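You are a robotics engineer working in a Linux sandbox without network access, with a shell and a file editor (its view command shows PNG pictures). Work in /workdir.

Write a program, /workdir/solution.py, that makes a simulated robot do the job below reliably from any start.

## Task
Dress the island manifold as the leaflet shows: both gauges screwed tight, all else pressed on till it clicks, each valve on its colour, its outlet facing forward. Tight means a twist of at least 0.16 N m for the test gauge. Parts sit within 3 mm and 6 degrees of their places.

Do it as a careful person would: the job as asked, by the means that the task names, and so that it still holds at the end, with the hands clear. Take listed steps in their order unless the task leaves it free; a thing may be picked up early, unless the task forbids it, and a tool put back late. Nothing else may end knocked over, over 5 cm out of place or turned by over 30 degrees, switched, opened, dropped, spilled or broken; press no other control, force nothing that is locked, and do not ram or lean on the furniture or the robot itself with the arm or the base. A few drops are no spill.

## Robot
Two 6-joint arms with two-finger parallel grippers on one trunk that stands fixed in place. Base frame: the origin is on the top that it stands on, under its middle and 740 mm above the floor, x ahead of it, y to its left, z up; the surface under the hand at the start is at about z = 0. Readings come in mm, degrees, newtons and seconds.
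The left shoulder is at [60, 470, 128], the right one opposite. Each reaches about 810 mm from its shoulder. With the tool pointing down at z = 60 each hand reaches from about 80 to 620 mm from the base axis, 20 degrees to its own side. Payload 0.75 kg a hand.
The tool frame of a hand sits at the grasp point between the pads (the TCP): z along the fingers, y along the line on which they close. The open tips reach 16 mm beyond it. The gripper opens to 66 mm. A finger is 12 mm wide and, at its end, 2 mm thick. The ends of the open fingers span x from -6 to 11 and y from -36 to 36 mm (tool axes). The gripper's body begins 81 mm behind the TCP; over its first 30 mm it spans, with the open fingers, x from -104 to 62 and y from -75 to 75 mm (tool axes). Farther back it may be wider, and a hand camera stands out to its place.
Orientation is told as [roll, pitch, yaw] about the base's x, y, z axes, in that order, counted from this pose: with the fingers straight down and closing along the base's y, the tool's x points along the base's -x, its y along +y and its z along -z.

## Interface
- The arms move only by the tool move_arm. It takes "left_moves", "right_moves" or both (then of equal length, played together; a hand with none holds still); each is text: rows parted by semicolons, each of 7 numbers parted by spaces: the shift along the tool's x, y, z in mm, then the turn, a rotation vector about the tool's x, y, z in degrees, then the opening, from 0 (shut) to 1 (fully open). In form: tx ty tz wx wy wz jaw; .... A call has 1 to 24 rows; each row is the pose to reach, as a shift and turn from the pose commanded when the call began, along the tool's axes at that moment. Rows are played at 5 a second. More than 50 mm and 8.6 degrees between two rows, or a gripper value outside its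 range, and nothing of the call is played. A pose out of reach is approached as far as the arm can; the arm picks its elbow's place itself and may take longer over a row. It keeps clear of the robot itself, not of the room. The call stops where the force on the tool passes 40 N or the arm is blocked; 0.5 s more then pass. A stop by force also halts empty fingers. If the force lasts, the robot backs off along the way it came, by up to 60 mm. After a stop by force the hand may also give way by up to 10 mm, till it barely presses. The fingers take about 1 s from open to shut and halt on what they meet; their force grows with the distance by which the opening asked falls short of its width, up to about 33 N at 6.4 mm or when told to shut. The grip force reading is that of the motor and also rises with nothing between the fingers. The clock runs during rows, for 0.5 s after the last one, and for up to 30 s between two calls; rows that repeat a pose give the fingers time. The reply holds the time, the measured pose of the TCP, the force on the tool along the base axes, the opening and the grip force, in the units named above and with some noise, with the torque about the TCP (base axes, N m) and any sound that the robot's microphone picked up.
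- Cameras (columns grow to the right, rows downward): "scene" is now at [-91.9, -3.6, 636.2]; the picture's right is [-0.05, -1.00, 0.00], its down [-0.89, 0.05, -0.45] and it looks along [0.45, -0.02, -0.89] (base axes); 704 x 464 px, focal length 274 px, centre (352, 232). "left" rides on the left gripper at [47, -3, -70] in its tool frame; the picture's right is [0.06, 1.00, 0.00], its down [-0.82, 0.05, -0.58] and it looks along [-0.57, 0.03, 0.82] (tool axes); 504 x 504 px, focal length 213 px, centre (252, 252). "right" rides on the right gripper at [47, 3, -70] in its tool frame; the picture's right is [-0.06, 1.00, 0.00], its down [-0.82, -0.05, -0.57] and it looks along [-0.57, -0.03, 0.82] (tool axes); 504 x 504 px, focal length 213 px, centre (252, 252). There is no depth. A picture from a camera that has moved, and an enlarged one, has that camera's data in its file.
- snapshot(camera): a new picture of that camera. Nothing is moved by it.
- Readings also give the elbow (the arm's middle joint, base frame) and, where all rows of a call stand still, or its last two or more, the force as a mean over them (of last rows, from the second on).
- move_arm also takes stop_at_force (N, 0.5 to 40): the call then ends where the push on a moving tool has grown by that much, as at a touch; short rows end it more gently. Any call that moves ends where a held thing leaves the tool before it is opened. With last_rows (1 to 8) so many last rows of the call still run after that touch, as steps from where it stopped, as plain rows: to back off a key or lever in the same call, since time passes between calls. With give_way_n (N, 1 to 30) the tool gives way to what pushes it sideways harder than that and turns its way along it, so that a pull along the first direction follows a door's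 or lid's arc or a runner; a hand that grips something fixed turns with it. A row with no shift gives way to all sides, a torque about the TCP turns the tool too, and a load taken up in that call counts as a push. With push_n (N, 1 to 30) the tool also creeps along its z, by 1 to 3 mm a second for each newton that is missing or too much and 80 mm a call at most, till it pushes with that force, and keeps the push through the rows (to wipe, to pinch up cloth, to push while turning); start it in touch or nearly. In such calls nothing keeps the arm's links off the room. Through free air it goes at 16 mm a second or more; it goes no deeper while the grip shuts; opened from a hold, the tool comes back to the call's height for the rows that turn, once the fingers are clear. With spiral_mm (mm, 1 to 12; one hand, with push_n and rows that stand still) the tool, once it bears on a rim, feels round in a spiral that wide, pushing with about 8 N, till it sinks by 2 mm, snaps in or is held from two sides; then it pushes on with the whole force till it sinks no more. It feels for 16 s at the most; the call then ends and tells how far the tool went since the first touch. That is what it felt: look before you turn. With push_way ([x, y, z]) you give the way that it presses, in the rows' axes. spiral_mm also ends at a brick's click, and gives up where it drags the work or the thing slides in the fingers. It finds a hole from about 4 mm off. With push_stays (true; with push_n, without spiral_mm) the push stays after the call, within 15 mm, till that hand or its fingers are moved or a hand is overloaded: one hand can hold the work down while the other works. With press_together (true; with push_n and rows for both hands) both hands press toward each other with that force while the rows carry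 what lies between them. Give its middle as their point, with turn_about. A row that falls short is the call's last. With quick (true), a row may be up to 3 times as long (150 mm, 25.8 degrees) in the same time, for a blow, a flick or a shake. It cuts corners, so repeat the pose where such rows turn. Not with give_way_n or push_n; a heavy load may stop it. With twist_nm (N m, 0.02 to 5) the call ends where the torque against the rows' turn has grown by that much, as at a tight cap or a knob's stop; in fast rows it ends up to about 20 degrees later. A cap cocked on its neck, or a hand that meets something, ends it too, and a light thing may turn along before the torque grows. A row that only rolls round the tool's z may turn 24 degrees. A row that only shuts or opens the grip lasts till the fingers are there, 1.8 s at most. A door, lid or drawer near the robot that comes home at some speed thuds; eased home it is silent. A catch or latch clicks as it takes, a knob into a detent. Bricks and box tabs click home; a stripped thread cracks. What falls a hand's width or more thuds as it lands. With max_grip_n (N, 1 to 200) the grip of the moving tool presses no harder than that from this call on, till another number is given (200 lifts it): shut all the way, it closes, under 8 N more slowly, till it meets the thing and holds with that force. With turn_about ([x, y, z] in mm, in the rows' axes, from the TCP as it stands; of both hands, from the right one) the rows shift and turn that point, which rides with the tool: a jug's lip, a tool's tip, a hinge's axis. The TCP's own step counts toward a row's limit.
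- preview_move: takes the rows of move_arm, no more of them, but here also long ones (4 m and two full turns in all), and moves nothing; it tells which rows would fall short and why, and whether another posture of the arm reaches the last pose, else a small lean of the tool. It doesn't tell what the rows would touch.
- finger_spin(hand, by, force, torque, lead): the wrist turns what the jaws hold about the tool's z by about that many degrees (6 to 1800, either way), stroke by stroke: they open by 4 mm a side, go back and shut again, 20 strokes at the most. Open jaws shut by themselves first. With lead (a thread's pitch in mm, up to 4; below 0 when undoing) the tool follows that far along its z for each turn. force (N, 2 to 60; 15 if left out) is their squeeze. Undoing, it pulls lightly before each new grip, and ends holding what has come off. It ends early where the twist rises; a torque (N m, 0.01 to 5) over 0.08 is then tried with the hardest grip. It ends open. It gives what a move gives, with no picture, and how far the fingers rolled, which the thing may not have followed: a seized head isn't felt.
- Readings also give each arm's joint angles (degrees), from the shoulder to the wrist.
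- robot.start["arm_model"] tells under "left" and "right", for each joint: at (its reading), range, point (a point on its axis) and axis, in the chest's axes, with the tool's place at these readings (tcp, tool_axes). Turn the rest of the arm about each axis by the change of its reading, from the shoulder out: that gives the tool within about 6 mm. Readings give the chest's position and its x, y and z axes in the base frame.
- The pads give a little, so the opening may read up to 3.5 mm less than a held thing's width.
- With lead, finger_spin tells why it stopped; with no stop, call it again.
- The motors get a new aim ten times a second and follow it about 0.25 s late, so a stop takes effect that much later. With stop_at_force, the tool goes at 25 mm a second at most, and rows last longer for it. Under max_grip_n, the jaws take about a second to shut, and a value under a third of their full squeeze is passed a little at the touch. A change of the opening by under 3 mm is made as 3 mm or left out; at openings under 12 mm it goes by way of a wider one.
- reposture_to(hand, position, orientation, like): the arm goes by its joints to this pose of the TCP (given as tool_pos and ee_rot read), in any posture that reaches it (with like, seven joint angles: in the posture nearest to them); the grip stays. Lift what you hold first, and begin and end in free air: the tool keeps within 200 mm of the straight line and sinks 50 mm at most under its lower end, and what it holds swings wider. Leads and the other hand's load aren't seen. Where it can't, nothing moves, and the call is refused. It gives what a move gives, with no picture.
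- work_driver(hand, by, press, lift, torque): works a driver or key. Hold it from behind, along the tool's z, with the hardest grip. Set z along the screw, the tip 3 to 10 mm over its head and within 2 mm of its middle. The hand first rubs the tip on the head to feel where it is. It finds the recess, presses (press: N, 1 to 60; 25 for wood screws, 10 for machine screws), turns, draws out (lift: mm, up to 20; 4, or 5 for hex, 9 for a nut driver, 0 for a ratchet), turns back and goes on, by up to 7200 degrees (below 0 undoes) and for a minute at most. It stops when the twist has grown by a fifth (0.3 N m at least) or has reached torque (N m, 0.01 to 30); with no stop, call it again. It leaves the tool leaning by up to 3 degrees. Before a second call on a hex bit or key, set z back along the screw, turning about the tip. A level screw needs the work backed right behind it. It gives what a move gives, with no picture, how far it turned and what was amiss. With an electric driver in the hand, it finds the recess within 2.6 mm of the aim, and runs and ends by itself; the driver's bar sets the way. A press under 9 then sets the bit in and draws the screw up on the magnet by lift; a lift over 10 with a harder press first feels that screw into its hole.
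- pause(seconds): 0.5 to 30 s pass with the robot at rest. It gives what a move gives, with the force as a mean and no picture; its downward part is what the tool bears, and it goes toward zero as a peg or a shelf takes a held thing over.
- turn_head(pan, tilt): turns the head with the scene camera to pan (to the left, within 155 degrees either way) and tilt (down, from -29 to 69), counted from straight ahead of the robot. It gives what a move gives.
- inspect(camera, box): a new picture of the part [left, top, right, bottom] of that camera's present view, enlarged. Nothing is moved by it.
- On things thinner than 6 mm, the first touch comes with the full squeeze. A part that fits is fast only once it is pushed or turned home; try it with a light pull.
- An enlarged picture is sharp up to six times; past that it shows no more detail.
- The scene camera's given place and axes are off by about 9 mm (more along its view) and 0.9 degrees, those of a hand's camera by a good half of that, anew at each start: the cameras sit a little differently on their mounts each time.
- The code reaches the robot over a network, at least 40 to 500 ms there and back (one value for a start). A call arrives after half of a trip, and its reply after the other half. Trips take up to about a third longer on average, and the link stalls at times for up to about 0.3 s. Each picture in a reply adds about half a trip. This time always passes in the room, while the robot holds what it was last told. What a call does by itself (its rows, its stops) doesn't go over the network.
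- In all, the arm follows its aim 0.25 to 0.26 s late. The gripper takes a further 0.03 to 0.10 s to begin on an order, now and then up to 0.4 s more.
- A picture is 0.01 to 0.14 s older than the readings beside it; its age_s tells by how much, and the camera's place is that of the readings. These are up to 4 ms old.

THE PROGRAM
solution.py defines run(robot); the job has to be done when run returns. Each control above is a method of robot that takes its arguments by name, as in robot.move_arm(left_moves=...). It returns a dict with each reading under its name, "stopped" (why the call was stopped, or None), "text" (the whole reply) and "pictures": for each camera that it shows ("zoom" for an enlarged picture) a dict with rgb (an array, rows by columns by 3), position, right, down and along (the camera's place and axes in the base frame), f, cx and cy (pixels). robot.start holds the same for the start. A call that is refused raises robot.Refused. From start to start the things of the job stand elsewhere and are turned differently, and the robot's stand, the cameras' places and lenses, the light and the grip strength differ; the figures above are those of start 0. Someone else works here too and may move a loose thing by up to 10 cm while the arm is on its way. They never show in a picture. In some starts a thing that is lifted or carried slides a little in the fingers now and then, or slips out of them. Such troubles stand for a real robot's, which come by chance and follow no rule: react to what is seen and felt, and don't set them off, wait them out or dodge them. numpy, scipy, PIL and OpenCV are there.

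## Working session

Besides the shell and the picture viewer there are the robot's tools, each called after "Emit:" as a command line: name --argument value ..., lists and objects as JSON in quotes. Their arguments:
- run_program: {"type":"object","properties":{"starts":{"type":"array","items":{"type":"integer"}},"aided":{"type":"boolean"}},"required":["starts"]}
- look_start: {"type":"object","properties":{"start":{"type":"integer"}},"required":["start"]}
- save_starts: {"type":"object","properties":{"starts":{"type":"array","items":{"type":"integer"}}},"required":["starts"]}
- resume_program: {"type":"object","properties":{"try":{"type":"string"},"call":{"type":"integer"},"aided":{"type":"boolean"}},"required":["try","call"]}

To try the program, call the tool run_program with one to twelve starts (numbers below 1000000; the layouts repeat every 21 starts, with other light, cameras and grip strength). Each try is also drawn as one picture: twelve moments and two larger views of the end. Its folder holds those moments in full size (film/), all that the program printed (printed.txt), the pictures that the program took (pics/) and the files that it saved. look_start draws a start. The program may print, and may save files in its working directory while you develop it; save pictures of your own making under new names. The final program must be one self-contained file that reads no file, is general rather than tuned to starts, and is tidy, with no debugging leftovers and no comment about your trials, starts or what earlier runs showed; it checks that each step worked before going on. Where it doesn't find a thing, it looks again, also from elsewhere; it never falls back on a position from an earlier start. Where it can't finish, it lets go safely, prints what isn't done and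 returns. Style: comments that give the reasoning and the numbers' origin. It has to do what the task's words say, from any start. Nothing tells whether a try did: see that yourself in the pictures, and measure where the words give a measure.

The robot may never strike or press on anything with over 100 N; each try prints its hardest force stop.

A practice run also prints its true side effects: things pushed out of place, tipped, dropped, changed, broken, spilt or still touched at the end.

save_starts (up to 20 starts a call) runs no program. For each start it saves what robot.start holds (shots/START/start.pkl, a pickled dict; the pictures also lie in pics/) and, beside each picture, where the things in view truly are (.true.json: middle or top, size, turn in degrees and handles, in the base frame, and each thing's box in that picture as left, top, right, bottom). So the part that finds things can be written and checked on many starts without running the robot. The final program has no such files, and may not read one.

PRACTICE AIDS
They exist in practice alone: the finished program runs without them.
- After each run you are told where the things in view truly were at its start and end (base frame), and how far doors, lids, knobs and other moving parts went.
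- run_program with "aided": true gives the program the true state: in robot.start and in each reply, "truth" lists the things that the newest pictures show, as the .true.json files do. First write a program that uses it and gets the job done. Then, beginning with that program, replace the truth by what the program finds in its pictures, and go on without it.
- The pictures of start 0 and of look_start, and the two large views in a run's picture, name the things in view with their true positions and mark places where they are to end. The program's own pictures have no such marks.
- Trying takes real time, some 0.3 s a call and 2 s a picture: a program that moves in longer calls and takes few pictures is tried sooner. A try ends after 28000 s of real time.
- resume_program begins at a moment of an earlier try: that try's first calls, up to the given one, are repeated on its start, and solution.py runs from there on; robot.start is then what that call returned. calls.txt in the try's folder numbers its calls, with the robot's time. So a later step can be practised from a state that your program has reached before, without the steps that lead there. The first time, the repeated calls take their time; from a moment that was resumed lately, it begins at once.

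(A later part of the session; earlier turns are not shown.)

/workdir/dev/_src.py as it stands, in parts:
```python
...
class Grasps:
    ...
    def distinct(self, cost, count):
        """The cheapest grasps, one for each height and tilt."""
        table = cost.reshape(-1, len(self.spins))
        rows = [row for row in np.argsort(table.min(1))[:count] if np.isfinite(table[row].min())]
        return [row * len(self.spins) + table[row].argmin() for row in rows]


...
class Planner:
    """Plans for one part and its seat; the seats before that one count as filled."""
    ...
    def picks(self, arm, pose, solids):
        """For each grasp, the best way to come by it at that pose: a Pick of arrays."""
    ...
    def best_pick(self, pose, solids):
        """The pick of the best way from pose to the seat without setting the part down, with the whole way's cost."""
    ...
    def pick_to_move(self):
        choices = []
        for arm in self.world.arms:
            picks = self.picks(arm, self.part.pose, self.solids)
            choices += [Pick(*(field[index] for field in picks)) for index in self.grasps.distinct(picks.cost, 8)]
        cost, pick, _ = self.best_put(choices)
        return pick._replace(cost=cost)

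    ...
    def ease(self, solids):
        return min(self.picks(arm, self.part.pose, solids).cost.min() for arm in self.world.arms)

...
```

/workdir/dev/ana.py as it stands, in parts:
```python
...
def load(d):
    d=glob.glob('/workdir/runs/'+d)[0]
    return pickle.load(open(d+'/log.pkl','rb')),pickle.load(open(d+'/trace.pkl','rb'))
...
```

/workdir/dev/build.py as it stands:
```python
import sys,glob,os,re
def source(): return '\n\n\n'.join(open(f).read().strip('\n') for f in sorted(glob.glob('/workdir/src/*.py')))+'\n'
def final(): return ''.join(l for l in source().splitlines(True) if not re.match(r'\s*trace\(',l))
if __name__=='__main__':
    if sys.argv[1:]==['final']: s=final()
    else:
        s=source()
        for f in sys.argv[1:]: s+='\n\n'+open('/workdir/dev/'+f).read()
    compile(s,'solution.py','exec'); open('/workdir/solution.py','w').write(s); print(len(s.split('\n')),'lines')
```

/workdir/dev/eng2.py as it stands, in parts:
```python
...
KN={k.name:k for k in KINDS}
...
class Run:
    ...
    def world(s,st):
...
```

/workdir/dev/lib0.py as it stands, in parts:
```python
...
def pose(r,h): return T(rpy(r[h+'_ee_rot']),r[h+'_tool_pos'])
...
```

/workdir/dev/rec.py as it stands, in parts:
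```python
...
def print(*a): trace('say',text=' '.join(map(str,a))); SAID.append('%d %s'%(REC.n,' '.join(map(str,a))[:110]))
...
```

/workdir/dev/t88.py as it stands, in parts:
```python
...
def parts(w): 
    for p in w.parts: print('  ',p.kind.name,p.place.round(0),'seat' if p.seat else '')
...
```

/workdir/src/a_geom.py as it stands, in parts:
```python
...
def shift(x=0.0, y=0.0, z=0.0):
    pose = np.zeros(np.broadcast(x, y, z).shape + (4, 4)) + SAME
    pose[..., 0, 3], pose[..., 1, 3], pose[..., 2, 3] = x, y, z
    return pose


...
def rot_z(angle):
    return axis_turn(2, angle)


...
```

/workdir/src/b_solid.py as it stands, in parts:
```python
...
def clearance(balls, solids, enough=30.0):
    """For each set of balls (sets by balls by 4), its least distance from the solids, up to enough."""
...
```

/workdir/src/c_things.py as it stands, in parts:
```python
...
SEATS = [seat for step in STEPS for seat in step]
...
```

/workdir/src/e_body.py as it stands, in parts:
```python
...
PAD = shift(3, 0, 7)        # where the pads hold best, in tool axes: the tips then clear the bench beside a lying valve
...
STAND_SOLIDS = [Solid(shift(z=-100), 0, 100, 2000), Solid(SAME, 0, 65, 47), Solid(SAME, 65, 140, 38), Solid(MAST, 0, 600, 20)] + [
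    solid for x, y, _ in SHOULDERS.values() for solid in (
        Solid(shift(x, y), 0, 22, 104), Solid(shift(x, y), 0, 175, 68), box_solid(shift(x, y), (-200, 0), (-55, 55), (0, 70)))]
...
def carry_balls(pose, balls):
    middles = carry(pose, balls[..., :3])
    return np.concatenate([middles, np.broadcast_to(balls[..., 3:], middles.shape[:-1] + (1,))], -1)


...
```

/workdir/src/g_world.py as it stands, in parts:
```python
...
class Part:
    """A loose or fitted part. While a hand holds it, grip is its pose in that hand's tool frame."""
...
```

```bash
cd /workdir; cat src/c_things.py | sed -n 1,125p; cat dev/eng2.py; cat dev/mkres.py
```

```text
# --------------------------------------------------------------------------------------------------
# The things of the job. All sizes are measured from close pictures.
# A part's frame: the origin is in its mouth, z runs along its axis, x along a valve's outlet.
# The manifold's frame: the origin is under the board's middle, x points away from the outlets' side.
# --------------------------------------------------------------------------------------------------

FRONT, BACK, TUBE_Z, BOARD_TOP = -42, 42, 45.7, 18
ELBOW_Y, NIPPLE_Y, STUB_Y = 150, 90, (25, -35, -95, -155)
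ELBOW_TOP, NIPPLE_TOP, STUB_TOP = 89.6, 78.8, 87.4


def manifold_shape():
    shape = Shape(3).box(SAME, (-89, 89), (-200, 200), (0, BOARD_TOP), BOARD)
    for label in ((124.8, 174.9), (-115.1, 15)):
        shape.box(SAME, (-86.7, -69.5), label, (BOARD_TOP, BOARD_TOP + 0.2), WHITE)
    for x, ring, sleeves in ((FRONT, BLUE, (None, BLUE, GREEN, WHITE)), (BACK, RED, (None, RED, YELLOW, None))):
        tube = shift(x, 0, TUBE_Z) @ rot_x(-90)
        shape.turned(tube, (0, -182.4), COPPER, (15.2, -182.4), COPPER, (15.2, -173.3), COPPER, (13.9, -173.3), COPPER,
                     (13.9, 134), BRASS, (16.2, 134), BRASS, (16.2, 175.3), BRASS, (0, 175.3))
        for y in (119.5, -125.2):                                   # clamps on their rails
            shape.box(shift(x, y), (-24, 24), (-8, 8), (BOARD_TOP, BOARD_TOP + 10), OTHER)
            shape.turned(tube, (13.9, y - 6.5), STEEL, (15.2, y - 6.5), STEEL, (15.2, y + 6.5), STEEL, (13.9, y + 6.5))
        shape.turned(shift(x, ELBOW_Y), (16, TUBE_Z), BRASS, (16, 61.7), BRASS, (17.1, 62.7), BRASS, (17.1, 86.7), BRASS,
                     (15, 86.7), ring, (15, ELBOW_TOP), ring, (11.3, ELBOW_TOP), ring, (0, 77.6))
        shape.hexagon(shift(x, NIPPLE_Y), 21.7, 55.7, 65.5, BRASS)
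        shape.turned(shift(x, NIPPLE_Y), (7.8, 65.5), BRASS, (7.8, 77.3), BRASS, (4, NIPPLE_TOP), OTHER, (0, NIPPLE_TOP))
        for y, colour in zip(STUB_Y, sleeves):
            shape.turned(shift(x, y), (10.5, TUBE_Z), colour or COPPER, (10.5, 63.8), COPPER, (11.5, 63.8), COPPER, (11.5, 65.3),
                         COPPER, (7.6, 65.3), COPPER, (7.6, 86.6), COPPER, (6.8, STUB_TOP), COPPER, (6.05, STUB_TOP), BLACK,
                         (0, STUB_TOP))
            if colour:
                shape.turned(tube, (14.7, y - 16.4), colour, (14.7, y + 16.4))
                shape.box(shift(x, y, TUBE_Z), (-15, -14.8), (-17, 17), (-5.5, 5.5), WHITE)
    return shape.done()


MANIFOLD = manifold_shape()
MANIFOLD_SOLIDS = [box_solid(SAME, (-89, 89), (-200, 200), (0, BOARD_TOP))] + [
    solid for x in (FRONT, BACK) for solid in (
        Solid(shift(x, 0, TUBE_Z) @ rot_x(-90), -183, 176, 16.2), Solid(shift(x, ELBOW_Y), TUBE_Z, ELBOW_TOP, 17.1),
        Solid(shift(x, NIPPLE_Y), TUBE_Z, NIPPLE_TOP, 11), *(Solid(shift(x, y), TUBE_Z, STUB_TOP, 9) for y in STUB_Y))]

# The leaflet leans on a stand; its frame is under the middle of the sheet's foot.
LEAFLET_SHEET = shift(z=3) @ rot_y(30)
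LEAFLET = Shape(6).box(LEAFLET_SHEET, (0, 2), (-210, 210), (0, 302), WHITE).done()
LEAFLET_SOLIDS = [box_solid(LEAFLET_SHEET, (-3, 110), (-213, 213), (-3, 305))]

# The pipes stand in a wooden block; its frame is midway between them, y along their line.
PIPE_PITCH, PIPE_FOOT, BLOCK_TOP = 56, 6, 35
BLOCK = Shape(3).box(SAME, (-20, 20), (-50, 50), (0, BLOCK_TOP), BOARD)
for y in (-PIPE_PITCH / 2, PIPE_PITCH / 2):
    BLOCK.turned(shift(0, y, BLOCK_TOP + 0.1), (11.6, 0), BLACK, (0, 0))
BLOCK.done()
BLOCK_SOLID = box_solid(SAME, (-21, 21), (-51, 51), (0, BLOCK_TOP + 1))


def push_fitting(collar, radius):
    """The profile that valves, arresters and the cap begin with: a socket and its release collar."""
    return (0, 12), collar, (8.2, 1), collar, (radius, 0), collar, (radius, 4.4), BRASS, (13.5, 4.4)


OUTLET = shift(z=35.8) @ rot_y(90)


def valve_shape(colour):
    return (Shape(1.2).turned(SAME, *push_fitting(colour, 12.6), BRASS, (13.5, 7.1), colour, (13.9, 7.1), colour, (13.9, 19.1),
                              BRASS, (13.5, 19.1), BRASS, (13.5, 20.2), BRASS, (11.2, 26), BRASS, (10, 26), BRASS, (10, 45.6))
            .hexagon(SAME, 20, 45.6, 51.8, BRASS)
            .turned(SAME, (3.8, 51.8), STEEL, (3.8, 62.5), STEEL, (2.8, 63.7), STEEL, (0, 63.7))
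            .turned(OUTLET, (6.2, 7), BRASS, (6.2, 18.1)).hexagon(OUTLET, 15.5, 18.1, 26.8, STEEL).done())


def turned_shape(spacing, *profile):
    return Shape(spacing).turned(SAME, *profile).done()


def lying(height, middle, tilt, roll=0):
    """The pose of a part that lies on its side along x, with the point middle of its axis at that height."""
    return shift(z=height) @ rot_y(tilt) @ rot_z(roll) @ shift(z=-middle)


class Kind:
    """A kind of part.

    marks: the materials by which it is spotted. body: (from, to, radius) of cylinders that enclose it.
    rests: the ways it can rest on the bench, the usual ones (so many as usual) first.
    holds: heights on its axis where the pads may take it, best first; the first so many as fits serve to fit it."""

    def __init__(self, name, shape, marks, body, rests, usual, holds, fits, outlet=()):
        self.name, self.shape, self.marks, self.body = name, shape, marks, body
        self.rests, self.usual, self.holds, self.fits, self.outlet = rests, usual, holds, fits, outlet
        self.length, self.radius = body[-1][1], max(radius for _, _, radius in body)
        self.middle = shift(z=self.length / 2)
        self.solids = [Solid(SAME, *piece) for piece in body] + [Solid(OUTLET, *piece) for piece in outlet]
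        self.balls = np.concatenate([solid.balls() for solid in self.solids])

    def radius_between(self, low, high):
        return max([radius for start, end, radius in self.body if start < high and end > low], default=0)


def valve(name, colour):
    # On its side it leans on its outlet, to the left or to the right.
    rests = [lying(12.4, 33, 93, 83), lying(12.4, 33, 93, -83), SAME, lying(12.4, 33, 93, 180)]
    return Kind(f"{name} valve", valve_shape(colour), (colour, BRASS) if colour == YELLOW else (colour,),
                [(0, 21, 13.9), (21, 52, 11), (52, 63.7, 3.8)], rests, 3, (13, 17, 45), 3, [(0, 18, 6.2), (18, 26.8, 8.9)])


def handwheel(name, colour):
    shape = turned_shape(1.2, (0, 6), OTHER, (3.5, 0), colour, (8, 0), colour, (8, 7.5), colour, (16.9, 7.5), colour,
                         (16.9, 16.2), colour, (14.8, 18.7), colour, (5.45, 18.7), STEEL, (5.45, 19), STEEL, (0, 19))
    return Kind(f"{name} handwheel", shape, (colour,), [(0, 7.5, 8), (7.5, 19, 16.9)],
                [SAME, shift(z=19) @ rot_x(180), lying(12, 10, 40), lying(16.9, 12, 90)], 1, (12, 6.5), 1)


def pipe(name, colour):
    shape = turned_shape(2, (0, 0), BLACK, (8, 0), colour, (11.1, 0), colour, (11.1, 109.2), colour, (10.3, 110), colour,
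                         (8, 110), BLACK, (0, 110))
    return Kind(f"{name} pipe", shape, (colour,), [(0, 110, 11.1)], [shift(z=PIPE_FOOT), lying(11.1, 55, 90)], 1, (75, 45), 1)


GAUGE = Kind("gauge", turned_shape(
    1.8, (0, 8), OTHER, (7, 0.8), BRASS, (14.5, 0.8), BRASS, (14.5, 17), BRASS, (5.5, 22), BRASS, (5.5, 27.4), BLACK,
    (24.9, 27.4), BLACK, (24.9, 43.3), STEEL, (25.5, 43.3), STEEL, (25.5, 47), STEEL, (23.2, 49.4), STEEL, (22.8, 48.8), WHITE,
    (2.2, 48.8), BLACK, (0, 48.8)),
    (WHITE, BRASS), [(0, 27, 14.5), (27, 50, 25.5)],
import sys,time,pickle,glob,json,os
sys.path.insert(0,'/workdir/dev')
import build
exec(compile(build.source(),'/workdir/dev/_src.py','exec')); open('/workdir/dev/_src.py','w').write(build.source())
from tools import *
np.set_printoptions(suppress=True,precision=2,linewidth=170)
class Shot:
    def __init__(s,k): s.start=pickle.load(open(f'/workdir/shots/{k}/start.pkl','rb'))
    def snapshot(s,camera): return s.start
    def inspect(s,camera,box): return {'pictures':{'zoom':s.start['pictures']['scene']}}
def show(view,k=1):
    im=np.clip(view.colour*150,0,255).astype(np.uint8)
    return cv2.resize(im,None,fx=k,fy=k,interpolation=cv2.INTER_CUBIC)
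def overlay(view,things,others=[],k=2,reach=3,im=None):
    im=show(view,k) if im is None else im
    P,n,m=expected_edges(things,view,others)
    if len(P):
        u=view.project(P); o=find_edges(view,u,n,m,reach)
        for a,b in zip(u,o): cv2.circle(im,tuple(((a+.5)*k*16-8).astype(int).tolist()),14,(0,255,0) if abs(b)<1.3 else ((255,0,255) if np.isfinite(b) else (0,255,255)),-1,cv2.LINE_AA,4)
    return im
def wire(im,view,things,k=1,col=(0,255,255)):
    for s,p in things:
        P=carry(p,s.contour(carry(inv(p),view.eye))[0]); P=P[(P-view.eye)@view.pose[:3,2]>10]
        for a in view.project(P):
            if np.abs(a).max()<3000: cv2.circle(im,tuple(((a+.5)*k).astype(int).tolist()),1,col,-1)
    return im
KN={k.name:k for k in KINDS}
def kind_of(n):
    n=n.replace(' banded','').replace('test ','').replace('water hammer ','').replace(' supply','').replace('brass stop end','cap')
    return KN.get(n)
class Run:
    def __init__(s,d):
        s.d=d=d if '/' in d else glob.glob(f'/workdir/runs/{d}')[0]
        s.L=load(d); s.T=pickle.load(open(d+'/trace.pkl','rb')); s.start=pickle.load(open(d+'/start.pkl','rb'))
        s.views=[t for t in s.T if t['tag']=='view']; s.byn={t['n']:t for t in s.views}
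    def world(s,st):
        w=World.__new__(World); w.robot=None; w.arms=[]
        for n,d in st['arms'].items():
            a=Arm.__new__(Arm); a.__dict__.update(d); w.arms.append(a)
            if 'sums' not in d: a.sums=np.eye(6,7); a.sums[3:,6]=-a.bias[:3,3]
        w.__dict__.update(st['world']); w.parts=[]
        A={a.name:a for a in w.arms}
        w.phantoms=[(KN[k],p) for k,p in getattr(w,'phantoms',[])]; w.lost=list(getattr(w,'lost',[]))
        for d in st['parts']:
            p=Part(None,None); p.__dict__.update(d); p.kind=KN[d['kind']]; p.seat=None if d['seat'] is None else SEATS[d['seat']]
            p.hand=A.get(d['hand']); w.parts.append(p)
        w.failed=[(A[a],t) for a,t in getattr(w,'failed',[])]
        return w
    def pic(s,n):
        p=dict(list(s.L[n-1]['pics'].values())[0]); p['rgb']=np.array(Image.open(p['file']).convert('RGB')); return p
    def view(s,n,cal=None):
        t=s.byn[n]; w=s.world(t['state']); p=s.pic(n); cam=t['camera']
        if cal is not None:
            for a,b in zip(w.arms,cal.arms): a.offsets,a.mount=b.offsets,b.mount
            w.scene_fix,w.manifold,w.leaflet=cal.scene_fix,cal.manifold,cal.leaflet
        class R:
            def snapshot(self,camera): return {'pictures':{camera:p}}
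        w.robot=R()
        v=w.look_scene() if cam=='scene' else w.look(w.arms[cam=='right']); v.w=w; v.n=n; v.cam=cam; v.rgb=p['rgb']; return v
    def truth(s):
        th={}
        for e in [s.start]+s.L:
            for t in e.get('truth') or []: th[(t['name'],tuple(t['centre']))]=t
        return list(th.values())
def truth_poses(t):
    k=kind_of(t['name']); x,y,z=t['centre']
    if 'valve' in k.name: return [shift(x,y)@rot_z(t['yaw'])@r@shift(-7.4,0,1) for r in k.rests[:2]]
    if k is ARRESTER: return [shift(x,y)@rot_z(t['yaw'])@k.rests[0]]
    return [shift(x,y)@k.rests[0]]
def trace(*a,**k): pass
import sys,ana,base64,zlib,pickle
L,T=ana.load(sys.argv[1]); n=int(sys.argv[2])
t=[t for t in T if t['tag']=='move' and t['n']<=n][-1]
print('resume at call',t['n'],t['seat'])
s='RESUME=%r\n'%base64.b64encode(zlib.compress(pickle.dumps(t['state']))).decode()
if len(sys.argv)>3: s+='def dress(w):\n    for seat in SEATS[%d:][:%s]: fill(w,seat)\n'%([n for n in range(17) if ['back gauge','front gauge','back red pipe','front blue pipe','back cap','back arrester','front arrester','back red valve','back yellow valve','front blue valve','front green valve','front white valve','back red handwheel on the red valve','back red handwheel on the yellow valve','front blue handwheel on the blue valve','front blue handwheel on the green valve','front blue handwheel on the white valve'][n]==t['seat']][0],sys.argv[3])
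open('res.py','w').write(s)
```

```bash
cd /workdir/dev; for s in 16 37 58 79 100 121; do ls -d ../runs/*_start$s; done; python3 ana.py 040_start100 | grep -i -A3 -B1 "white valve"; python3 ana.py 035_start79 | grep -i -A3 -B1 "white valve"; python3 ana.py 030_start58 | grep -i -A3 -B1 "white valve"
```

```text
../runs/020_start16
../runs/026_start16
../runs/027_start16
../runs/029_start37
../runs/030_start37
../runs/030_start58
../runs/035_start79
../runs/040_start100
../runs/046_start121
651 1230 fit_part green valve [392, 377, 12]  | calls 26 pics 8 sim 43 cpu 16
677 1273 take white valve [29, 80, 12] ('right', 84) | calls 10 pics 1 sim 36 cpu 8
687 1308 take white valve [30, 80, 12] ('left', 96) | calls 15 pics 3 sim 43 cpu 12
702 1351 hand_over white valve [28, 84, 12] ('right', 43) | calls 18 pics 5 sim 38 cpu 2
720 1389 fit_part white valve [28, 84, 12]  | calls 32 pics 13 sim 45 cpu 12
752 1434 take red handwheel [561, -497, 10] ('right', 12) | calls 9 pics 3 sim 22 cpu 1
761 1457 fit_part red handwheel [562, -496, 10]  | calls 29 pics 8 sim 49 cpu 7
790 1505 take red handwheel [152, 37, 10] ('right', 12) | calls 12 pics 3 sim 26 cpu 1
627 1226 fit_part green valve [391, 378, 12]  | calls 22 pics 8 sim 35 cpu 9
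649 1261 take white valve [29, 81, 12] ('right', 85) | calls 9 pics 1 sim 29 cpu 7
658 1291 take white valve [30, 80, 12] ('left', 95) | calls 12 pics 3 sim 33 cpu 6
670 1324 hand_over white valve [29, 82, 12] ('right', 43) | calls 19 pics 5 sim 42 cpu 1
689 1366 fit_part white valve [29, 82, 12]  | calls 31 pics 13 sim 46 cpu 9
720 1412 take red handwheel [560, -499, 10] ('right', 12) | calls 9 pics 3 sim 24 cpu 1
729 1436 fit_part red handwheel [562, -497, 10]  | calls 25 pics 8 sim 42 cpu 5
754 1478 take red handwheel [152, 37, 10] ('right', 12) | calls 11 pics 3 sim 23 cpu 1
645 1087 fit_part green valve [391, 377, 12]  | calls 30 pics 8 sim 41 cpu 5
675 1127 take white valve [29, 81, 12] ('right', 85) | calls 9 pics 1 sim 21 cpu 5
684 1148 take white valve [30, 80, 12] ('left', 95) | calls 14 pics 3 sim 34 cpu 6
698 1181 hand_over white valve [28, 83, 12] ('right', 43) | calls 14 pics 4 sim 27 cpu 1
712 1208 fit_part white valve [28, 83, 12]  | calls 30 pics 8 sim 46 cpu 4
742 1254 take red handwheel [561, -497, 10] ('right', 12) | calls 10 pics 3 sim 18 cpu 1
752 1272 fit_part red handwheel [562, -496, 10]  | calls 32 pics 8 sim 49 cpu 5
784 1321 take red handwheel [152, 37, 10] ('right', 12) | calls 11 pics 3 sim 20 cpu 1
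```

```bash
cd /workdir/dev; export OMP_NUM_THREADS=1 OPENBLAS_NUM_THREADS=1; python3 ana.py 040_start100 677 705 | cut -c1-200; cat > t126.py <<'E'
from eng2 import *
import ana
L,T=ana.load('040_start100')
t=[t for t in T if t['tag']=='move' and t['n']<=677][-1]
R=Run.__new__(Run); w=R.world(t['state'])
part=[p for p in w.loose if p.kind.name=='white valve'][0]; seat=[s for s in SEATS if s.kind is part.kind][0]
print(part.pose, part.place,[ (a.name,a.offsets) for a in w.arms])
base=part.pose.copy()
for dx,dy,yaw in [(0,0,0),(1,-3,2),(1,-5,4),(1,-8,4),(0,-12,4)]:
    part.pose=shift(dx,dy)@shift(*(base@part.kind.middle)[:3,3])@rot_z(yaw)@shift(*-(base@part.kind.middle)[:3,3])@base
    P=Planner(w,part,seat)
    print(dx,dy,yaw,part.place)
    for arm in w.arms:
        k=P.picks(arm,part.pose,P.solids); g=P.grasps
        for i in g.distinct(k.cost,4):
            tool=part.pose@k.hold[i]
            print('  ',arm.name,'%.0f'%k.cost[i],'h',(k.hold[i]@PAD)[2,3].round(1),'tilt',g.tilt[i],'spin',g.spin[i],'gap',k.gap[i],'tool',tool[:3,3],'z',tool[:3,2],'x',tool[:3,0])
    print('   best',P.best_pick(part.pose,P.solids).cost,'move',P.pick_to_move().cost)
E
python3 t126.py
```

```text
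677 head share=0.87 count=776 pose=[316.0, -37.2, 0.8]
677 sight near=[0.79, 524.0] pose=[316.2, -37.6, 0.4] far_pose=[316.0, -37.2, 0.8]
677 seated kind=green valve share=0.79 count=197 miss=[0.2, -0.0, -0.3, -0.3, 0.3, -2.1] votes=1.08
677 do what=take kind=white valve place=[29.1, 80.2, 12.5]
682 other kind=red handwheel ev=0.0 shows=0.0 place=[152.3, 36.6, 9.5]
682 locate kind=white valve ev=0.71 shows=1643.18 share=0.82 count=169 pose=[-1.4, 77.8, 14.1] before=[-2.7, 78.6, 14.1]
684 settle count=0 miss=[-0.7, -0.1, 1.6] tolerance=1 trim=[0.2, 0.1, -0.3, -0.2, 0.3, 0.3] turn=[0.1, 0.0, 0.0]
685 settle count=1 miss=[0.5, -0.0, 0.2] tolerance=1 trim=[0.1, 0.2, -0.3, -0.2, 0.2, 0.2] turn=[0.1, -0.0, -0.2]
686 reached miss=[1.2, 1.3, -11.4, 0.1, -0.1, -0.2] force=[1.5, 1.9, 2.9]
687 do what=take kind=white valve place=[30.4, 79.5, 12.5]
694 other kind=blue handwheel ev=0.9 shows=585.71 place=[167.8, -135.0, 9.5]
694 locate kind=white valve ev=0.58 shows=1643.18 share=0.77 count=184 pose=[-3.7, 86.4, 14.1] before=[-1.4, 77.8, 14.1]
696 settle count=0 miss=[0.7, -1.8, 1.7] tolerance=1 trim=[0.3, -0.1, -0.3, -0.2, 0.1, 0.0] turn=[-0.1, -0.2, -0.7]
697 settle count=1 miss=[0.6, -0.1, 0.6] tolerance=1 trim=[0.1, 0.0, -0.1, -0.1, 0.2, 0.1] turn=[-0.0, 0.2, -0.0]
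698 reached miss=[1.3, -2.4, -0.4, 0.2, 0.2, 0.3] force=[-0.3, 3.5, 4.3]
699 locate kind=white valve ev=0.65 shows=1556.69 share=0.76 count=223 pose=[-3.4, 86.1, 14.1] before=[-3.7, 86.4, 14.1]
702 held kind=white valve share=0.75 count=194 grip=[-9.4, -0.8, 7.3] before=[-9.2, -0.1, 5.9] tool=[2.3, 88.6, 68.5]
702 do what=hand_over kind=white valve place=[28.4, 83.8, 12.5]
[[-0.1  0.   1.  -2.7]
 [ 1.   0.1  0.1 78.6]
 [-0.1  1.  -0.1 14.1]
 [ 0.   0.   0.   1. ]] [29.1 80.2 12.5] [('left', array([-1.1,  0. ,  0.2,  3.1,  0.3, -1.8])), ('right', array([-0.8, -0.1, -0.1,  2.9,  0.8,  4.2]))]
0 0 0 [29.1 80.2 12.5]
   left 72 h 17.0 tilt -90.0 spin 255.0 gap 33.3 tool [17.3 88.3 23.1] z [-0.  -0.4 -0.9] x [-1.  -0.1  0.1]
   left 73 h 13.0 tilt 90.0 spin 75.0 gap 33.3 tool [ 7.4 87.7 23.6] z [-0.  -0.4 -0.9] x [ 1.   0.1 -0.1]
   left 73 h 15.6 tilt 105.0 spin 60.0 gap 33.3 tool [ 8.6 82.6 25.1] z [ 0.2 -0.6 -0.8] x [1.  0.2 0.2]
   left 77 h 13.0 tilt -90.0 spin 255.0 gap 33.3 tool [13.4 88.1 23.3] z [-0.  -0.4 -0.9] x [-1.  -0.1  0.1]
   best 117.34112627477197 move inf
1 -3 2 [30.1 77.2 12.5]
   best inf move inf
1 -5 4 [30.1 75.2 12.5]
   best inf move inf
1 -8 4 [30.1 72.2 12.5]
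   best inf move inf
0 -12 4 [29.1 68.2 12.5]
   best inf move inf
```

```bash
cd /workdir; sed -n 880,1010p runs/051_start142/calls.txt | tr '\n' ';' | cut -c1-3000; cat src/f_arm.py
```

```text
880 1659.8 s move_arm;881 1659.9 s snapshot;882 1663.4 s move_arm;883 1666.5 s move_arm;884 1666.7 s snapshot;885 1670.8 s move_arm;886 1673.8 s move_arm;887 1674.0 s snapshot;888 1677.3 s move_arm;889 1679.2 s move_arm;890 1679.4 s snapshot;891 1680.5 s reposture_to;892 1682.3 s move_arm;893 1684.0 s move_arm;894 1684.2 s snapshot;895 1686.3 s move_arm;896 1689.6 s move_arm;897 1689.7 s snapshot;898 1693.9 s move_arm;899 1697.2 s move_arm;900 1697.3 s snapshot;901 1697.7 s inspect;902 1698.0 s inspect;903 1698.2 s inspect;904 1713.1 s move_arm;905 1716.8 s move_arm;906 1720.3 s move_arm;907 1720.4 s snapshot;908 1723.1 s move_arm;909 1723.2 s snapshot;910 1726.6 s move_arm;911 1726.8 s snapshot;912 1729.0 s move_arm;913 1731.3 s move_arm;914 1731.4 s snapshot;915 1735.3 s move_arm;916 1735.4 s inspect;917 1746.0 s move_arm;918 1746.2 s snapshot;919 1748.8 s move_arm;920 1749.0 s snapshot;921 1752.8 s move_arm;922 1753.0 s inspect;923 1763.7 s move_arm;924 1766.0 s move_arm;925 1766.2 s snapshot;926 1769.5 s move_arm;927 1769.7 s snapshot;928 1771.9 s move_arm;929 1774.0 s move_arm;930 1774.1 s snapshot;931 1778.0 s move_arm;932 1778.1 s snapshot;933 1781.9 s move_arm;934 1782.1 s inspect;935 1791.8 s move_arm;936 1792.0 s snapshot;937 1793.8 s inspect;938 1797.1 s pause;939 1799.8 s move_arm;940 1800.0 s inspect;941 1802.0 s inspect;942 1803.8 s inspect;943 1805.7 s inspect;944 1807.2 s inspect;945 1811.6 s inspect;946 1811.9 s inspect;947 1812.2 s inspect;948 1812.5 s inspect;949 1812.8 s inspect;950 1813.1 s inspect;951 1817.9 s pause;952 1818.1 s inspect;953 1821.9 s inspect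;954 1822.2 s inspect;955 1822.5 s inspect;956 1822.8 s inspect;957 1823.0 s inspect;958 1823.3 s inspect;959 1827.9 s pause;960 1828.1 s inspect;961 1832.5 s inspect;962 1832.8 s inspect;963 1833.1 s inspect;964 1833.4 s inspect;965 1833.7 s inspect;966 1834.0 s inspect;967 1839.9 s move_arm;968 1840.1 s snapshot;969 1842.7 s reposture_to;970 1845.7 s move_arm;971 1848.8 s move_arm;972 1850.0 s move_arm;973 1850.2 s snapshot;974 1853.8 s move_arm;975 1857.3 s move_arm;976 1857.5 s snapshot;977 1861.7 s move_arm;978 1864.0 s move_arm;979 1864.1 s snapshot;980 1866.7 s move_arm;981 1868.8 s move_arm;982 1869.0 s snapshot;983 1871.8 s move_arm;984 1875.4 s move_arm;985 1876.7 s move_arm;986 1876.8 s snapshot;987 1880.3 s move_arm;988 1882.3 s move_arm;989 1887.0 s move_arm;990 1887.2 s snapshot;991 1892.2 s move_arm;992 1895.3 s move_arm;993 1895.5 s snapshot;994 1899.7 s move_arm;995 1902.8 s move_arm;996 1903.0 s snapshot;997 1906.3 s move_arm;998 1908.2 s move_arm;999 1908.3 s snapshot;1000 1910.4 s move_arm;1001 1911.3 s reposture_to;1002 1913.2 s move_arm;1003 1913.3 s snapshot;1004 1915.4 s move_arm;1005 1919.7 s move_arm;1006 1919.9 s snapshot;1007 1925.0 s move_arm;1008 1930.1 s move_arm;1009 1930.3 s snapshot;1010 1930.7 s inspect;
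# --------------------------------------------------------------------------------------------------
# An arm. It is steered in true poses: its readings and commands are off by the joints' offsets, which
# are measured on the manifold, and its commands also have to make up for sag and friction.
# --------------------------------------------------------------------------------------------------

# All four are measured from the difference between commanded and read joint angles.
SAG_PER_M = np.array([0, 1.6, 1.8, 6, 2, 0])                # degrees per metre of the hand's lever
ELBOW_SAG_PER_M = 1.8                                       # the same, for the elbow's lever about the shoulder
FRICTION = np.array([0.1, 0.55, 0.47, 0.1, 0.25, 0.15])     # degrees by which a moving joint trails
STIFFNESS = np.array([5, 6.5, 6.5, 1.5, 1.35, 1])           # N m per degree
ROW_MM, ROW_DEGREES, ROWS = 45, 8, 24                       # just inside the limits of move_arm
# Shares of a last approach, row by row. A joint that arrives fast ends anywhere within its friction; one that creeps in
# ends at the same edge of it each time.
CREEP = np.array([0, 0.5, 0.75, 0.87, 0.93, 0.97, 1, 1])


def levers(shoulder, joints, link, point):
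    """The shift of a link's point for each joint's turn, in metres per radian."""
    nudged = joints[..., None, :] + 0.01 * np.r_[np.zeros((1, 6)), np.eye(6)]
    places = (arm_links(shoulder, nudged)[link] @ shift(*point))[..., :3, 3]
    return (places[..., 1:, :] - places[..., :1, :]) / np.radians(10)


def row_text(steps, jaw):
    return ";".join(" ".join(f"{value:.3f}" for value in (*step, jaw)) for step in steps)


class Arm:
    def __init__(self, robot, name):
        self.robot, self.name, self.shoulder = robot, name, shift(*SHOULDERS[name])
        self.side = np.sign(SHOULDERS[name][1])
        self.offsets, self.trim, self.way, self.jaw, self.clicks = np.zeros(6), np.zeros(6), np.ones(6), 1.0, 0
        self.note(robot.start)
        # Rows count from the robot's last command, so that is kept here too; age is how many calls ago it was last sure.
        self.command, self.age = self.read, np.inf
        self.mount = self.given_mount = inv(self.read) @ camera_pose(robot.start["pictures"][name])
        self.sums = 0.01 * np.eye(6, 7)                     # for learn_camera; 0.01 is (0.2 mm of noise / 2 mm to expect) squared

    def note(self, reply):
        roll, pitch, yaw = reply[f"{self.name}_ee_rot"]
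        self.read = shift(*reply[f"{self.name}_tool_pos"]) @ rot_z(yaw) @ rot_y(pitch) @ rot_x(roll) @ rot_y(180)
        self.gap, self.force, self.stopped = reply[f"{self.name}_finger_gap"], reply[f"{self.name}_force"], reply.get("stopped")
        self.clicks += any(line.startswith("heard") and "snap" in line for line in reply.get("text", "").splitlines())

    def joints_at(self, tool):
        return arm_joints(self.shoulder, tool)

    def tool_at(self, joints):
        return arm_links(self.shoulder, joints)[2]

    @property
    def joints(self):
        return self.joints_at(self.read) + self.offsets

    @property
    def tool(self):
        return self.tool_at(self.joints)

    def learn_camera(self, picture):
        """A camera's given place is off the tool's fresh reading by two fixed steps, in the tool's axes and in the base's."""
        terms = np.c_[self.read[:3, :3], np.eye(3)]
        self.sums += terms.T @ np.c_[terms, (camera_pose(picture) - self.read @ self.given_mount)[:3, 3]]

    def read_joints(self, picture):
        """What the joints read when the picture was taken: an arm may have crept on since its last move."""
        in_tool, in_base = np.linalg.solve(self.sums[:, :6], self.sums[:, 6]).reshape(2, 3)
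        return self.joints_at(shift(*-in_base) @ camera_pose(picture) @ inv(shift(*in_tool) @ self.given_mount))

    def aim(self, joints):
        """The joint angles to command so that the arm comes to the given ones."""
        sag = (SAG_PER_M * levers(self.shoulder, joints, 2, (0, 0, -100))[..., 2]
               + ELBOW_SAG_PER_M * levers(self.shoulder, joints, 0, UPPER_ARM)[..., 2])
        return joints - self.offsets + sag + self.trim

    def send(self, poses, **options):
        """Play commanded poses as rows. False if the robot stopped them."""
        for first in range(0, len(poses), ROWS):
            rows = poses[first:first + ROWS]
            moves = {f"{self.name}_moves": row_text(to_step(inv(self.command) @ rows), self.jaw)}
            reply = self.robot.move_arm(**moves, **options)
            self.note(reply)
            self.command, self.age = rows[-1], self.age + 1
            if self.stopped or "out of reach" in reply["text"]:
                self.command, self.age = self.tool_at(self.aim(self.joints)), np.inf
                self.stopped = self.stopped or "out of reach"
                return False
        return True

    def insist(self, went):
        if not went:
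            raise Trouble(f"the {self.name} arm was stopped: {self.stopped}")

    def sync(self):
        """The robot's command is known only roughly after a stop, and drifts over many calls: set it anew, in free air."""
        if self.age > 20:
            goal = self.tool_at(self.aim(self.joints))
            angles = Rotation.from_matrix((goal @ rot_y(180))[:3, :3]).as_euler("xyz", degrees=True)
            swing, lean, bend, twist, pitch, roll = self.joints_at(goal).tolist()
            like = [-self.side * swing, lean, 0, bend, -self.side * twist, pitch, -self.side * roll]
            with contextlib.suppress(self.robot.Refused):
                self.note(self.robot.reposture_to(hand=self.name, position=goal[:3, 3].tolist(), orientation=angles.tolist(),
                                                  like=like))
                self.command, self.age = goal, 0

    def rows_along(self, aims, step):
        """Rows that lead from the present command through the aims, straight in joint angles."""
        corners = np.r_[[self.joints_at(self.command)], aims]
        fine = np.concatenate([corners[:1]] + [np.linspace(a, b, 13)[1:] for a, b in zip(corners, corners[1:])])
        poses = self.tool_at(fine)
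        hops = to_step(inv(poses[:-1]) @ poses[1:])
        effort = np.r_[0, np.cumsum(np.maximum(norm(hops[:, :3], axis=1) / step, norm(hops[:, 3:], axis=1) / ROW_DEGREES) + 1e-6)]
        stops = np.linspace(0, effort[-1], int(effort[-1]) + 2)[1:]
        return self.tool_at(np.stack([np.interp(stops, effort, angles) for angles in fine.T], -1))

    def follow(self, path, step=ROW_MM, way=None):
        """Go through true joint angles. Each joint is aimed ahead by its friction, in its last direction or in way."""
        path = np.atleast_2d(path)
        check_reach(path)
        if way is None:
            way = np.clip(np.diff(np.r_[[self.joints], path], axis=0) / FRICTION, -1, 1)
        rows = self.rows_along(self.aim(path) + FRICTION * way, step)
        return self.send(np.r_[rows, rows[-1:]])

    def line(self, goal):
        """Joint angles along the straight line to a true pose."""
        step = to_step(inv(self.tool) @ goal)
        count = int(max(norm(step[:3]) / 20, norm(step[3:]) / 5)) + 1
        return self.joints_at(self.tool @ from_step(np.arange(1, count + 1)[:, None] / count * step))

    def slide(self, goal, step=15):
        """Go straight toward a true pose, as far as the arm reaches that way."""
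        path = self.line(goal)
        path = path[np.minimum.accumulate(joint_room(path)) > -5]
        if len(path):
            self.insist(self.follow(path, step))

    def creep_to(self, joints):
        """A joint sticks within its friction, so all are backed off and come in anew from the same side."""
        check_reach(joints)
        back, there = self.aim(joints) + np.array([-(FRICTION + 0.25), FRICTION]) * self.way
        self.insist(self.send(np.r_[self.rows_along([back], 20), self.tool_at(back + CREEP[:, None] * (there - back))]))

    def settle(self, goal, direction, tolerance, point=SAME):
        """Bring the tool's point to its place at goal, ready to go on in direction without a sideways lurch."""
        joints, behind = self.joints_at(np.array([goal, shift(*(-6 * direction)) @ goal]))
        self.way = np.where(np.abs(joints - behind) > 0.05, np.sign(joints - behind), self.way)
        if not self.trim.any():                             # the first miss is the largest: have it where it touches nothing
            self.creep_to(behind)
            self.trim = np.clip(behind - self.joints, -2.5, 2.5)
        for count in range(4):
            if count:                                       # a part of each miss is chance, so only a part is made up for
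                self.trim = np.clip(self.trim + 0.6 * (joints - self.joints), -2.5, 2.5)
            self.creep_to(joints)
            miss = ((self.tool - goal) @ point)[:3, 3]
            trace("settle", count=count, miss=miss, tolerance=tolerance, trim=self.trim, turn=to_step(inv(goal) @ self.tool)[3:])
            if norm(np.cross(miss, direction)) < tolerance and abs(miss @ direction) < 2:
                break

    def advance(self, goal, step, push=0.0):
        """Go on from a settled pose. To push down, each joint is aimed ahead by as much as that force bends it."""
        joints = self.joints_at(goal)
        check_reach(joints)
        bend = levers(self.shoulder, joints, 2, PAD[:3, 3]) @ (-push * Z) / STIFFNESS
        rows = self.rows_along([self.aim(joints) + FRICTION * self.way + bend], step)
        return self.send(np.r_[rows, rows[-1:]])

    def roll(self, angle, step, sink=0.0, **options):
        """Roll the wrist alone, and go along the tool's z by sink. Returns how far it rolled, and whether a twist stopped it."""
        count = int(np.ceil(abs(angle) / step))
        shares, command, before = np.arange(1, count + 1) / count, self.command, self.joints[5]
        went = self.send(command @ shift(z=sink * shares) @ rot_z(angle * shares), **options)
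        rolled = self.joints[5] - before
        if not went and "torque" in self.stopped:
            # A stop makes the measured pose the command, which would let the hand sag: give it back what held it up.
            self.command = self.read
            self.send(np.array([command @ shift(z=sink * rolled / angle) @ rot_z(rolled)] * 2))
            return rolled, True
        self.insist(went)
        return rolled, False

    def set_jaw(self, gap, **options):
        self.jaw = float(np.clip(gap / FULL_GAP, 0, 1))
        self.send(np.array([self.command] * 2), **options)
```

```bash
cd /workdir; sed -n 125,160p src/c_things.py; cat src/b_solid.py; grep -n "PAD" src/*.py | grep -v "^src/e_body"; cd dev; export OMP_NUM_THREADS=1 OPENBLAS_NUM_THREADS=1; cat > t127.py <<'E'
from eng2 import *
import ana
L,T=ana.load('040_start100')
t=[t for t in T if t['tag']=='move' and t['n']<=677][-1]
R=Run.__new__(Run); w=R.world(t['state']); w.parts=[p for p in w.parts if p.seat]; w.failed=[]
rng=np.random.default_rng(1)
def case(kind,gap):
    rest=kind.rests[rng.integers(min(kind.usual,2))] if 'pipe' not in kind.name else kind.rests[1]
    b=rng.uniform(-100,100); yaw=rng.uniform(0,360)
    for r in np.arange(50,200,1.0):
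        pose=rot_z(b)@shift(r)@rot_z(yaw)@rest
        if clearance(carry_balls(pose[None],kind.balls),STAND_SOLIDS[1:2])[0]>gap-2: return pose
for name in sys.argv[1:]:
    kind=KN[name]; seat=[s for s in SEATS if s.kind is kind][-1]
    for gap in (0,8,16,28):
        out=[]; t0=time.time()
        for i in range(16):
            part=Part(kind,case(kind,gap)); w.parts.append(part); P=Planner(w,part,seat)
            out.append(P.ease(P.solids)); w.parts.pop()
        print(name,gap,'%d/16'%np.isfinite(out).sum(),np.sort(out).round(),'%.1fs'%((time.time()-t0)/16),flush=True)
E
(python3 t127.py "white valve" arrester > /tmp/a.txt &  python3 t127.py "red handwheel" cap gauge > /tmp/b.txt; wait); cat /tmp/a.txt /tmp/b.txt
```

```text
    (WHITE, BRASS), [(0, 27, 14.5), (27, 50, 25.5)],
    [SAME, lying(25.5, 25, 90), lying(22.3, 25, 68), shift(z=50) @ rot_x(180)], 1, (36, 12), 1)
ARRESTER = Kind("arrester", turned_shape(
    1.5, *push_fitting(WHITE, 13), BRASS, (13.5, 20.5), BRASS, (11.4, 27.5), BRASS, (12.2, 27.5), BRASS, (12.2, 32.3), BRASS,
    (11.4, 32.3), COPPER, (11.4, 48.3), WHITE, (11.4, 66.8), BLUE, (11.4, 71.5), WHITE, (11.4, 74.9), COPPER,
    (11.4, 86.1), COPPER, (8.6, 92), COPPER, (0, 93)),
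    (WHITE, COPPER), [(0, 21, 13.5), (21, 93, 11.4)], [lying(12.5, 46.5, 92), SAME], 2, (63, 38, 12), 2)
CAP = Kind("cap", turned_shape(
    1.2, (0, 12), WHITE, (8.2, 1), WHITE, (13.1, 0.6), WHITE, (13.15, 4), BRASS, (13.3, 19.5), BRASS, (11, 27), BRASS,
    (10.5, 29.7), BRASS, (0, 29.7)),
    (BRASS,), [(0, 21, 13.5), (21, 30, 11.2)], [SAME, lying(13.5, 15, 90), shift(z=30) @ rot_x(180)], 1, (14, 19), 2)
BLUE_PIPE, RED_PIPE = pipe("blue", BLUE), pipe("red", RED)
BLUE_WHEEL, RED_WHEEL = handwheel("blue", BLUE), handwheel("red", RED)


class Seat:
    """A place on the manifold. pose: the part's when it is home; depth: how far it travels from the rim to there."""

    def __init__(self, kind, x, y, home, rim, on=None):
        self.kind, self.pose, self.depth, self.on = kind, shift(x, y, home) @ rot_z(180), rim - home, on
        self.name = f"{'front' if x == FRONT else 'back'} {kind.name}" + (f" on the {on.kind.name}" if on else "")


VALVE_SEATS = [Seat(valve(name, colour), x, STUB_Y[stub], 66, STUB_TOP) for name, colour, x, stub in (
    ("red", RED, BACK, 1), ("yellow", YELLOW, BACK, 2),
    ("blue", BLUE, FRONT, 1), ("green", GREEN, FRONT, 2), ("white", WHITE, FRONT, 3))]
# The leaflet's steps in their order. Within a step the back row goes first, so that no hand has to reach over a new part.
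STEPS = [[Seat(GAUGE, BACK, NIPPLE_Y, 66, NIPPLE_TOP), Seat(GAUGE, FRONT, NIPPLE_Y, 66, NIPPLE_TOP)],
         [Seat(RED_PIPE, BACK, ELBOW_Y, 66, ELBOW_TOP), Seat(BLUE_PIPE, FRONT, ELBOW_Y, 66, ELBOW_TOP)],
         [Seat(CAP, BACK, STUB_Y[3], 66, STUB_TOP), *(Seat(ARRESTER, x, STUB_Y[0], 66, STUB_TOP) for x in (BACK, FRONT))],
         VALVE_SEATS,
         [Seat(RED_WHEEL if seat.pose[0, 3] == BACK else BLUE_WHEEL, *seat.pose[:2, 3], 118.5, 129.7, seat)
          for seat in VALVE_SEATS]]
SEATS = [seat for step in STEPS for seat in step]
KINDS = list(dict.fromkeys(seat.kind for seat in SEATS))
# --------------------------------------------------------------------------------------------------
# Room: obstacles are plain solids, and what moves among them is a set of balls.
# --------------------------------------------------------------------------------------------------


class Solid:
    """An obstacle: a box from z = low to high whose upright edges are rounded; with no width, a cylinder."""

    def __init__(self, pose, low, high, radius=0.0, half_x=0.0, half_y=0.0):
        self.pose, self.radius = pose @ shift(z=(low + high) / 2), radius
        self.half = np.array([half_x, half_y, (high - low) / 2])
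        self.bounds = np.abs(self.pose[:3, :3]) @ (self.half + (radius, radius, 0))

    def moved(self, pose):
        return Solid(pose @ self.pose, -self.half[2], self.half[2], self.radius, *self.half[:2])

    def balls(self):
        """Small balls that line a cylinder's skin."""
        around, along = grid(range(0, 360, 45), np.linspace(-1, 1, int(self.half[2] / 10) + 2)).T
        skin = self.pose @ rot_z(around) @ shift(self.radius - 1, 0, along * (self.half[2] - 1))
        return np.c_[skin[:, :3, 3], np.full(len(skin), 1.5)]

    def distance(self, points):
        x, y, z = np.moveaxis(np.abs((points - self.pose[:3, 3]) @ self.pose[:3, :3]) - self.half, -1, 0)
        side = np.hypot(np.maximum(x, 0), np.maximum(y, 0)) + np.minimum(np.maximum(x, y), 0) - self.radius
        return np.hypot(np.maximum(side, 0), np.maximum(z, 0)) + np.minimum(np.maximum(side, z), 0)


def box_solid(pose, x, y, z):
    return Solid(pose @ shift(np.mean(x), np.mean(y)), *z, 0, np.ptp(x) / 2, np.ptp(y) / 2)


def clearance(balls, solids, enough=30.0):
    """For each set of balls (sets by balls by 4), its least distance from the solids, up to enough."""
    least = np.full(len(balls), enough)
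    low, high = (balls[..., :3] - balls[..., 3:]).min(1) - enough, (balls[..., :3] + balls[..., 3:]).max(1) + enough
    for solid in solids:
        middle = solid.pose[:3, 3]
        near = np.all((low < middle + solid.bounds) & (high > middle - solid.bounds), 1)
        if near.any():
            least[near] = np.minimum(least[near], (solid.distance(balls[near, :, :3]) - balls[near, :, 3]).min(1))
    return least
src/f_arm.py:163:        bend = levers(self.shoulder, joints, 2, PAD[:3, 3]) @ (-push * Z) / STIFFNESS
src/j_plan.py:44:        pad = shift(z=7) if kind is GAUGE else PAD                  # a gauge has to be on the axis that the wrist rolls about
src/j_plan.py:122:    if ((part.kind is GAUGE and off_wrist) or norm((hold @ PAD)[:2, 3]) > 6.5
src/k_handle.py:33:        return fit_kind(part.kind, pose, views, world.things(part), tool @ PAD, (3, 1, 4, 3, 7, 4), (4, 2, 1.2, 1))
src/k_handle.py:39:        slips = tool @ PAD @ shift(x, 0, z) @ rot_y(swing) @ inv(tool @ PAD) @ expected @ rot_z(spin)
src/k_handle.py:75:    part.grip = shift(y=-carry(grip, Z * (pick.hold @ PAD)[2, 3])[1]) @ grip
white valve 0 12/16 [  8.  10.  10.  17.  18.  21.  41.  56.  61.  81.  83. 100.  inf  inf  inf  inf] 0.2s
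white valve 8 9/16 [ 6.  8.  9. 11. 12. 26. 29. 38. 58. inf inf inf inf inf inf inf] 0.1s
white valve 16 15/16 [ 6.  7.  8. 11. 15. 23. 23. 23. 24. 27. 34. 34. 39. 44. 59. inf] 0.1s
white valve 28 16/16 [ 4.  5.  8.  8. 10. 12. 12. 14. 14. 18. 20. 20. 20. 21. 32. 33.] 0.1s
arrester 0 5/16 [ 7.  8.  9. 10. 10. inf inf inf inf inf inf inf inf inf inf inf] 0.2s
arrester 8 11/16 [ 8. 10. 11. 13. 22. 24. 28. 42. 47. 59. 85. inf inf inf inf inf] 0.2s
arrester 16 16/16 [ 5.  6.  7.  8.  9. 11. 11. 11. 12. 13. 13. 14. 14. 20. 22. 34.] 0.1s
arrester 28 16/16 [4. 6. 6. 6. 6. 7. 7. 7. 7. 8. 8. 9. 9. 9. 9. 9.] 0.1s
red handwheel 0 8/16 [ 34.  38.  42.  50.  52.  54.  73. 102.  inf  inf  inf  inf  inf  inf  inf  inf] 0.3s
red handwheel 8 16/16 [14. 16. 17. 18. 19. 19. 22. 24. 25. 25. 27. 30. 30. 30. 31. 42.] 0.2s
red handwheel 16 16/16 [11. 11. 11. 12. 12. 13. 13. 13. 14. 14. 15. 15. 16. 16. 17. 23.] 0.1s
red handwheel 28 16/16 [7. 7. 7. 7. 7. 8. 8. 8. 8. 8. 9. 9. 9. 9. 9. 9.] 0.1s
cap 0 0/16 [inf inf inf inf inf inf inf inf inf inf inf inf inf inf inf inf] 0.2s
cap 8 8/16 [21. 21. 26. 26. 35. 35. 45. 50. inf inf inf inf inf inf inf inf] 0.2s
cap 16 16/16 [12. 12. 13. 15. 15. 15. 15. 15. 19. 21. 22. 22. 22. 23. 25. 29.] 0.1s
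cap 28 16/16 [ 8.  9.  9.  9.  9.  9.  9. 10. 10. 10. 10. 10. 10. 10. 10. 12.] 0.1s
gauge 0 16/16 [10. 10. 10. 11. 11. 11. 14. 15. 15. 17. 19. 22. 22. 28. 28. 28.] 0.1s
gauge 8 16/16 [ 8.  8.  9.  9.  9.  9.  9.  9. 10. 10. 12. 13. 15. 15. 16. 16.] 0.0s
gauge 16 16/16 [ 8.  8.  8.  8.  8.  8.  9.  9.  9.  9. 10. 10. 10. 10. 11. 13.] 0.1s
gauge 28 16/16 [5. 6. 6. 6. 6. 6. 6. 6. 6. 6. 6. 7. 7. 7. 7. 8.] 0.0s
```

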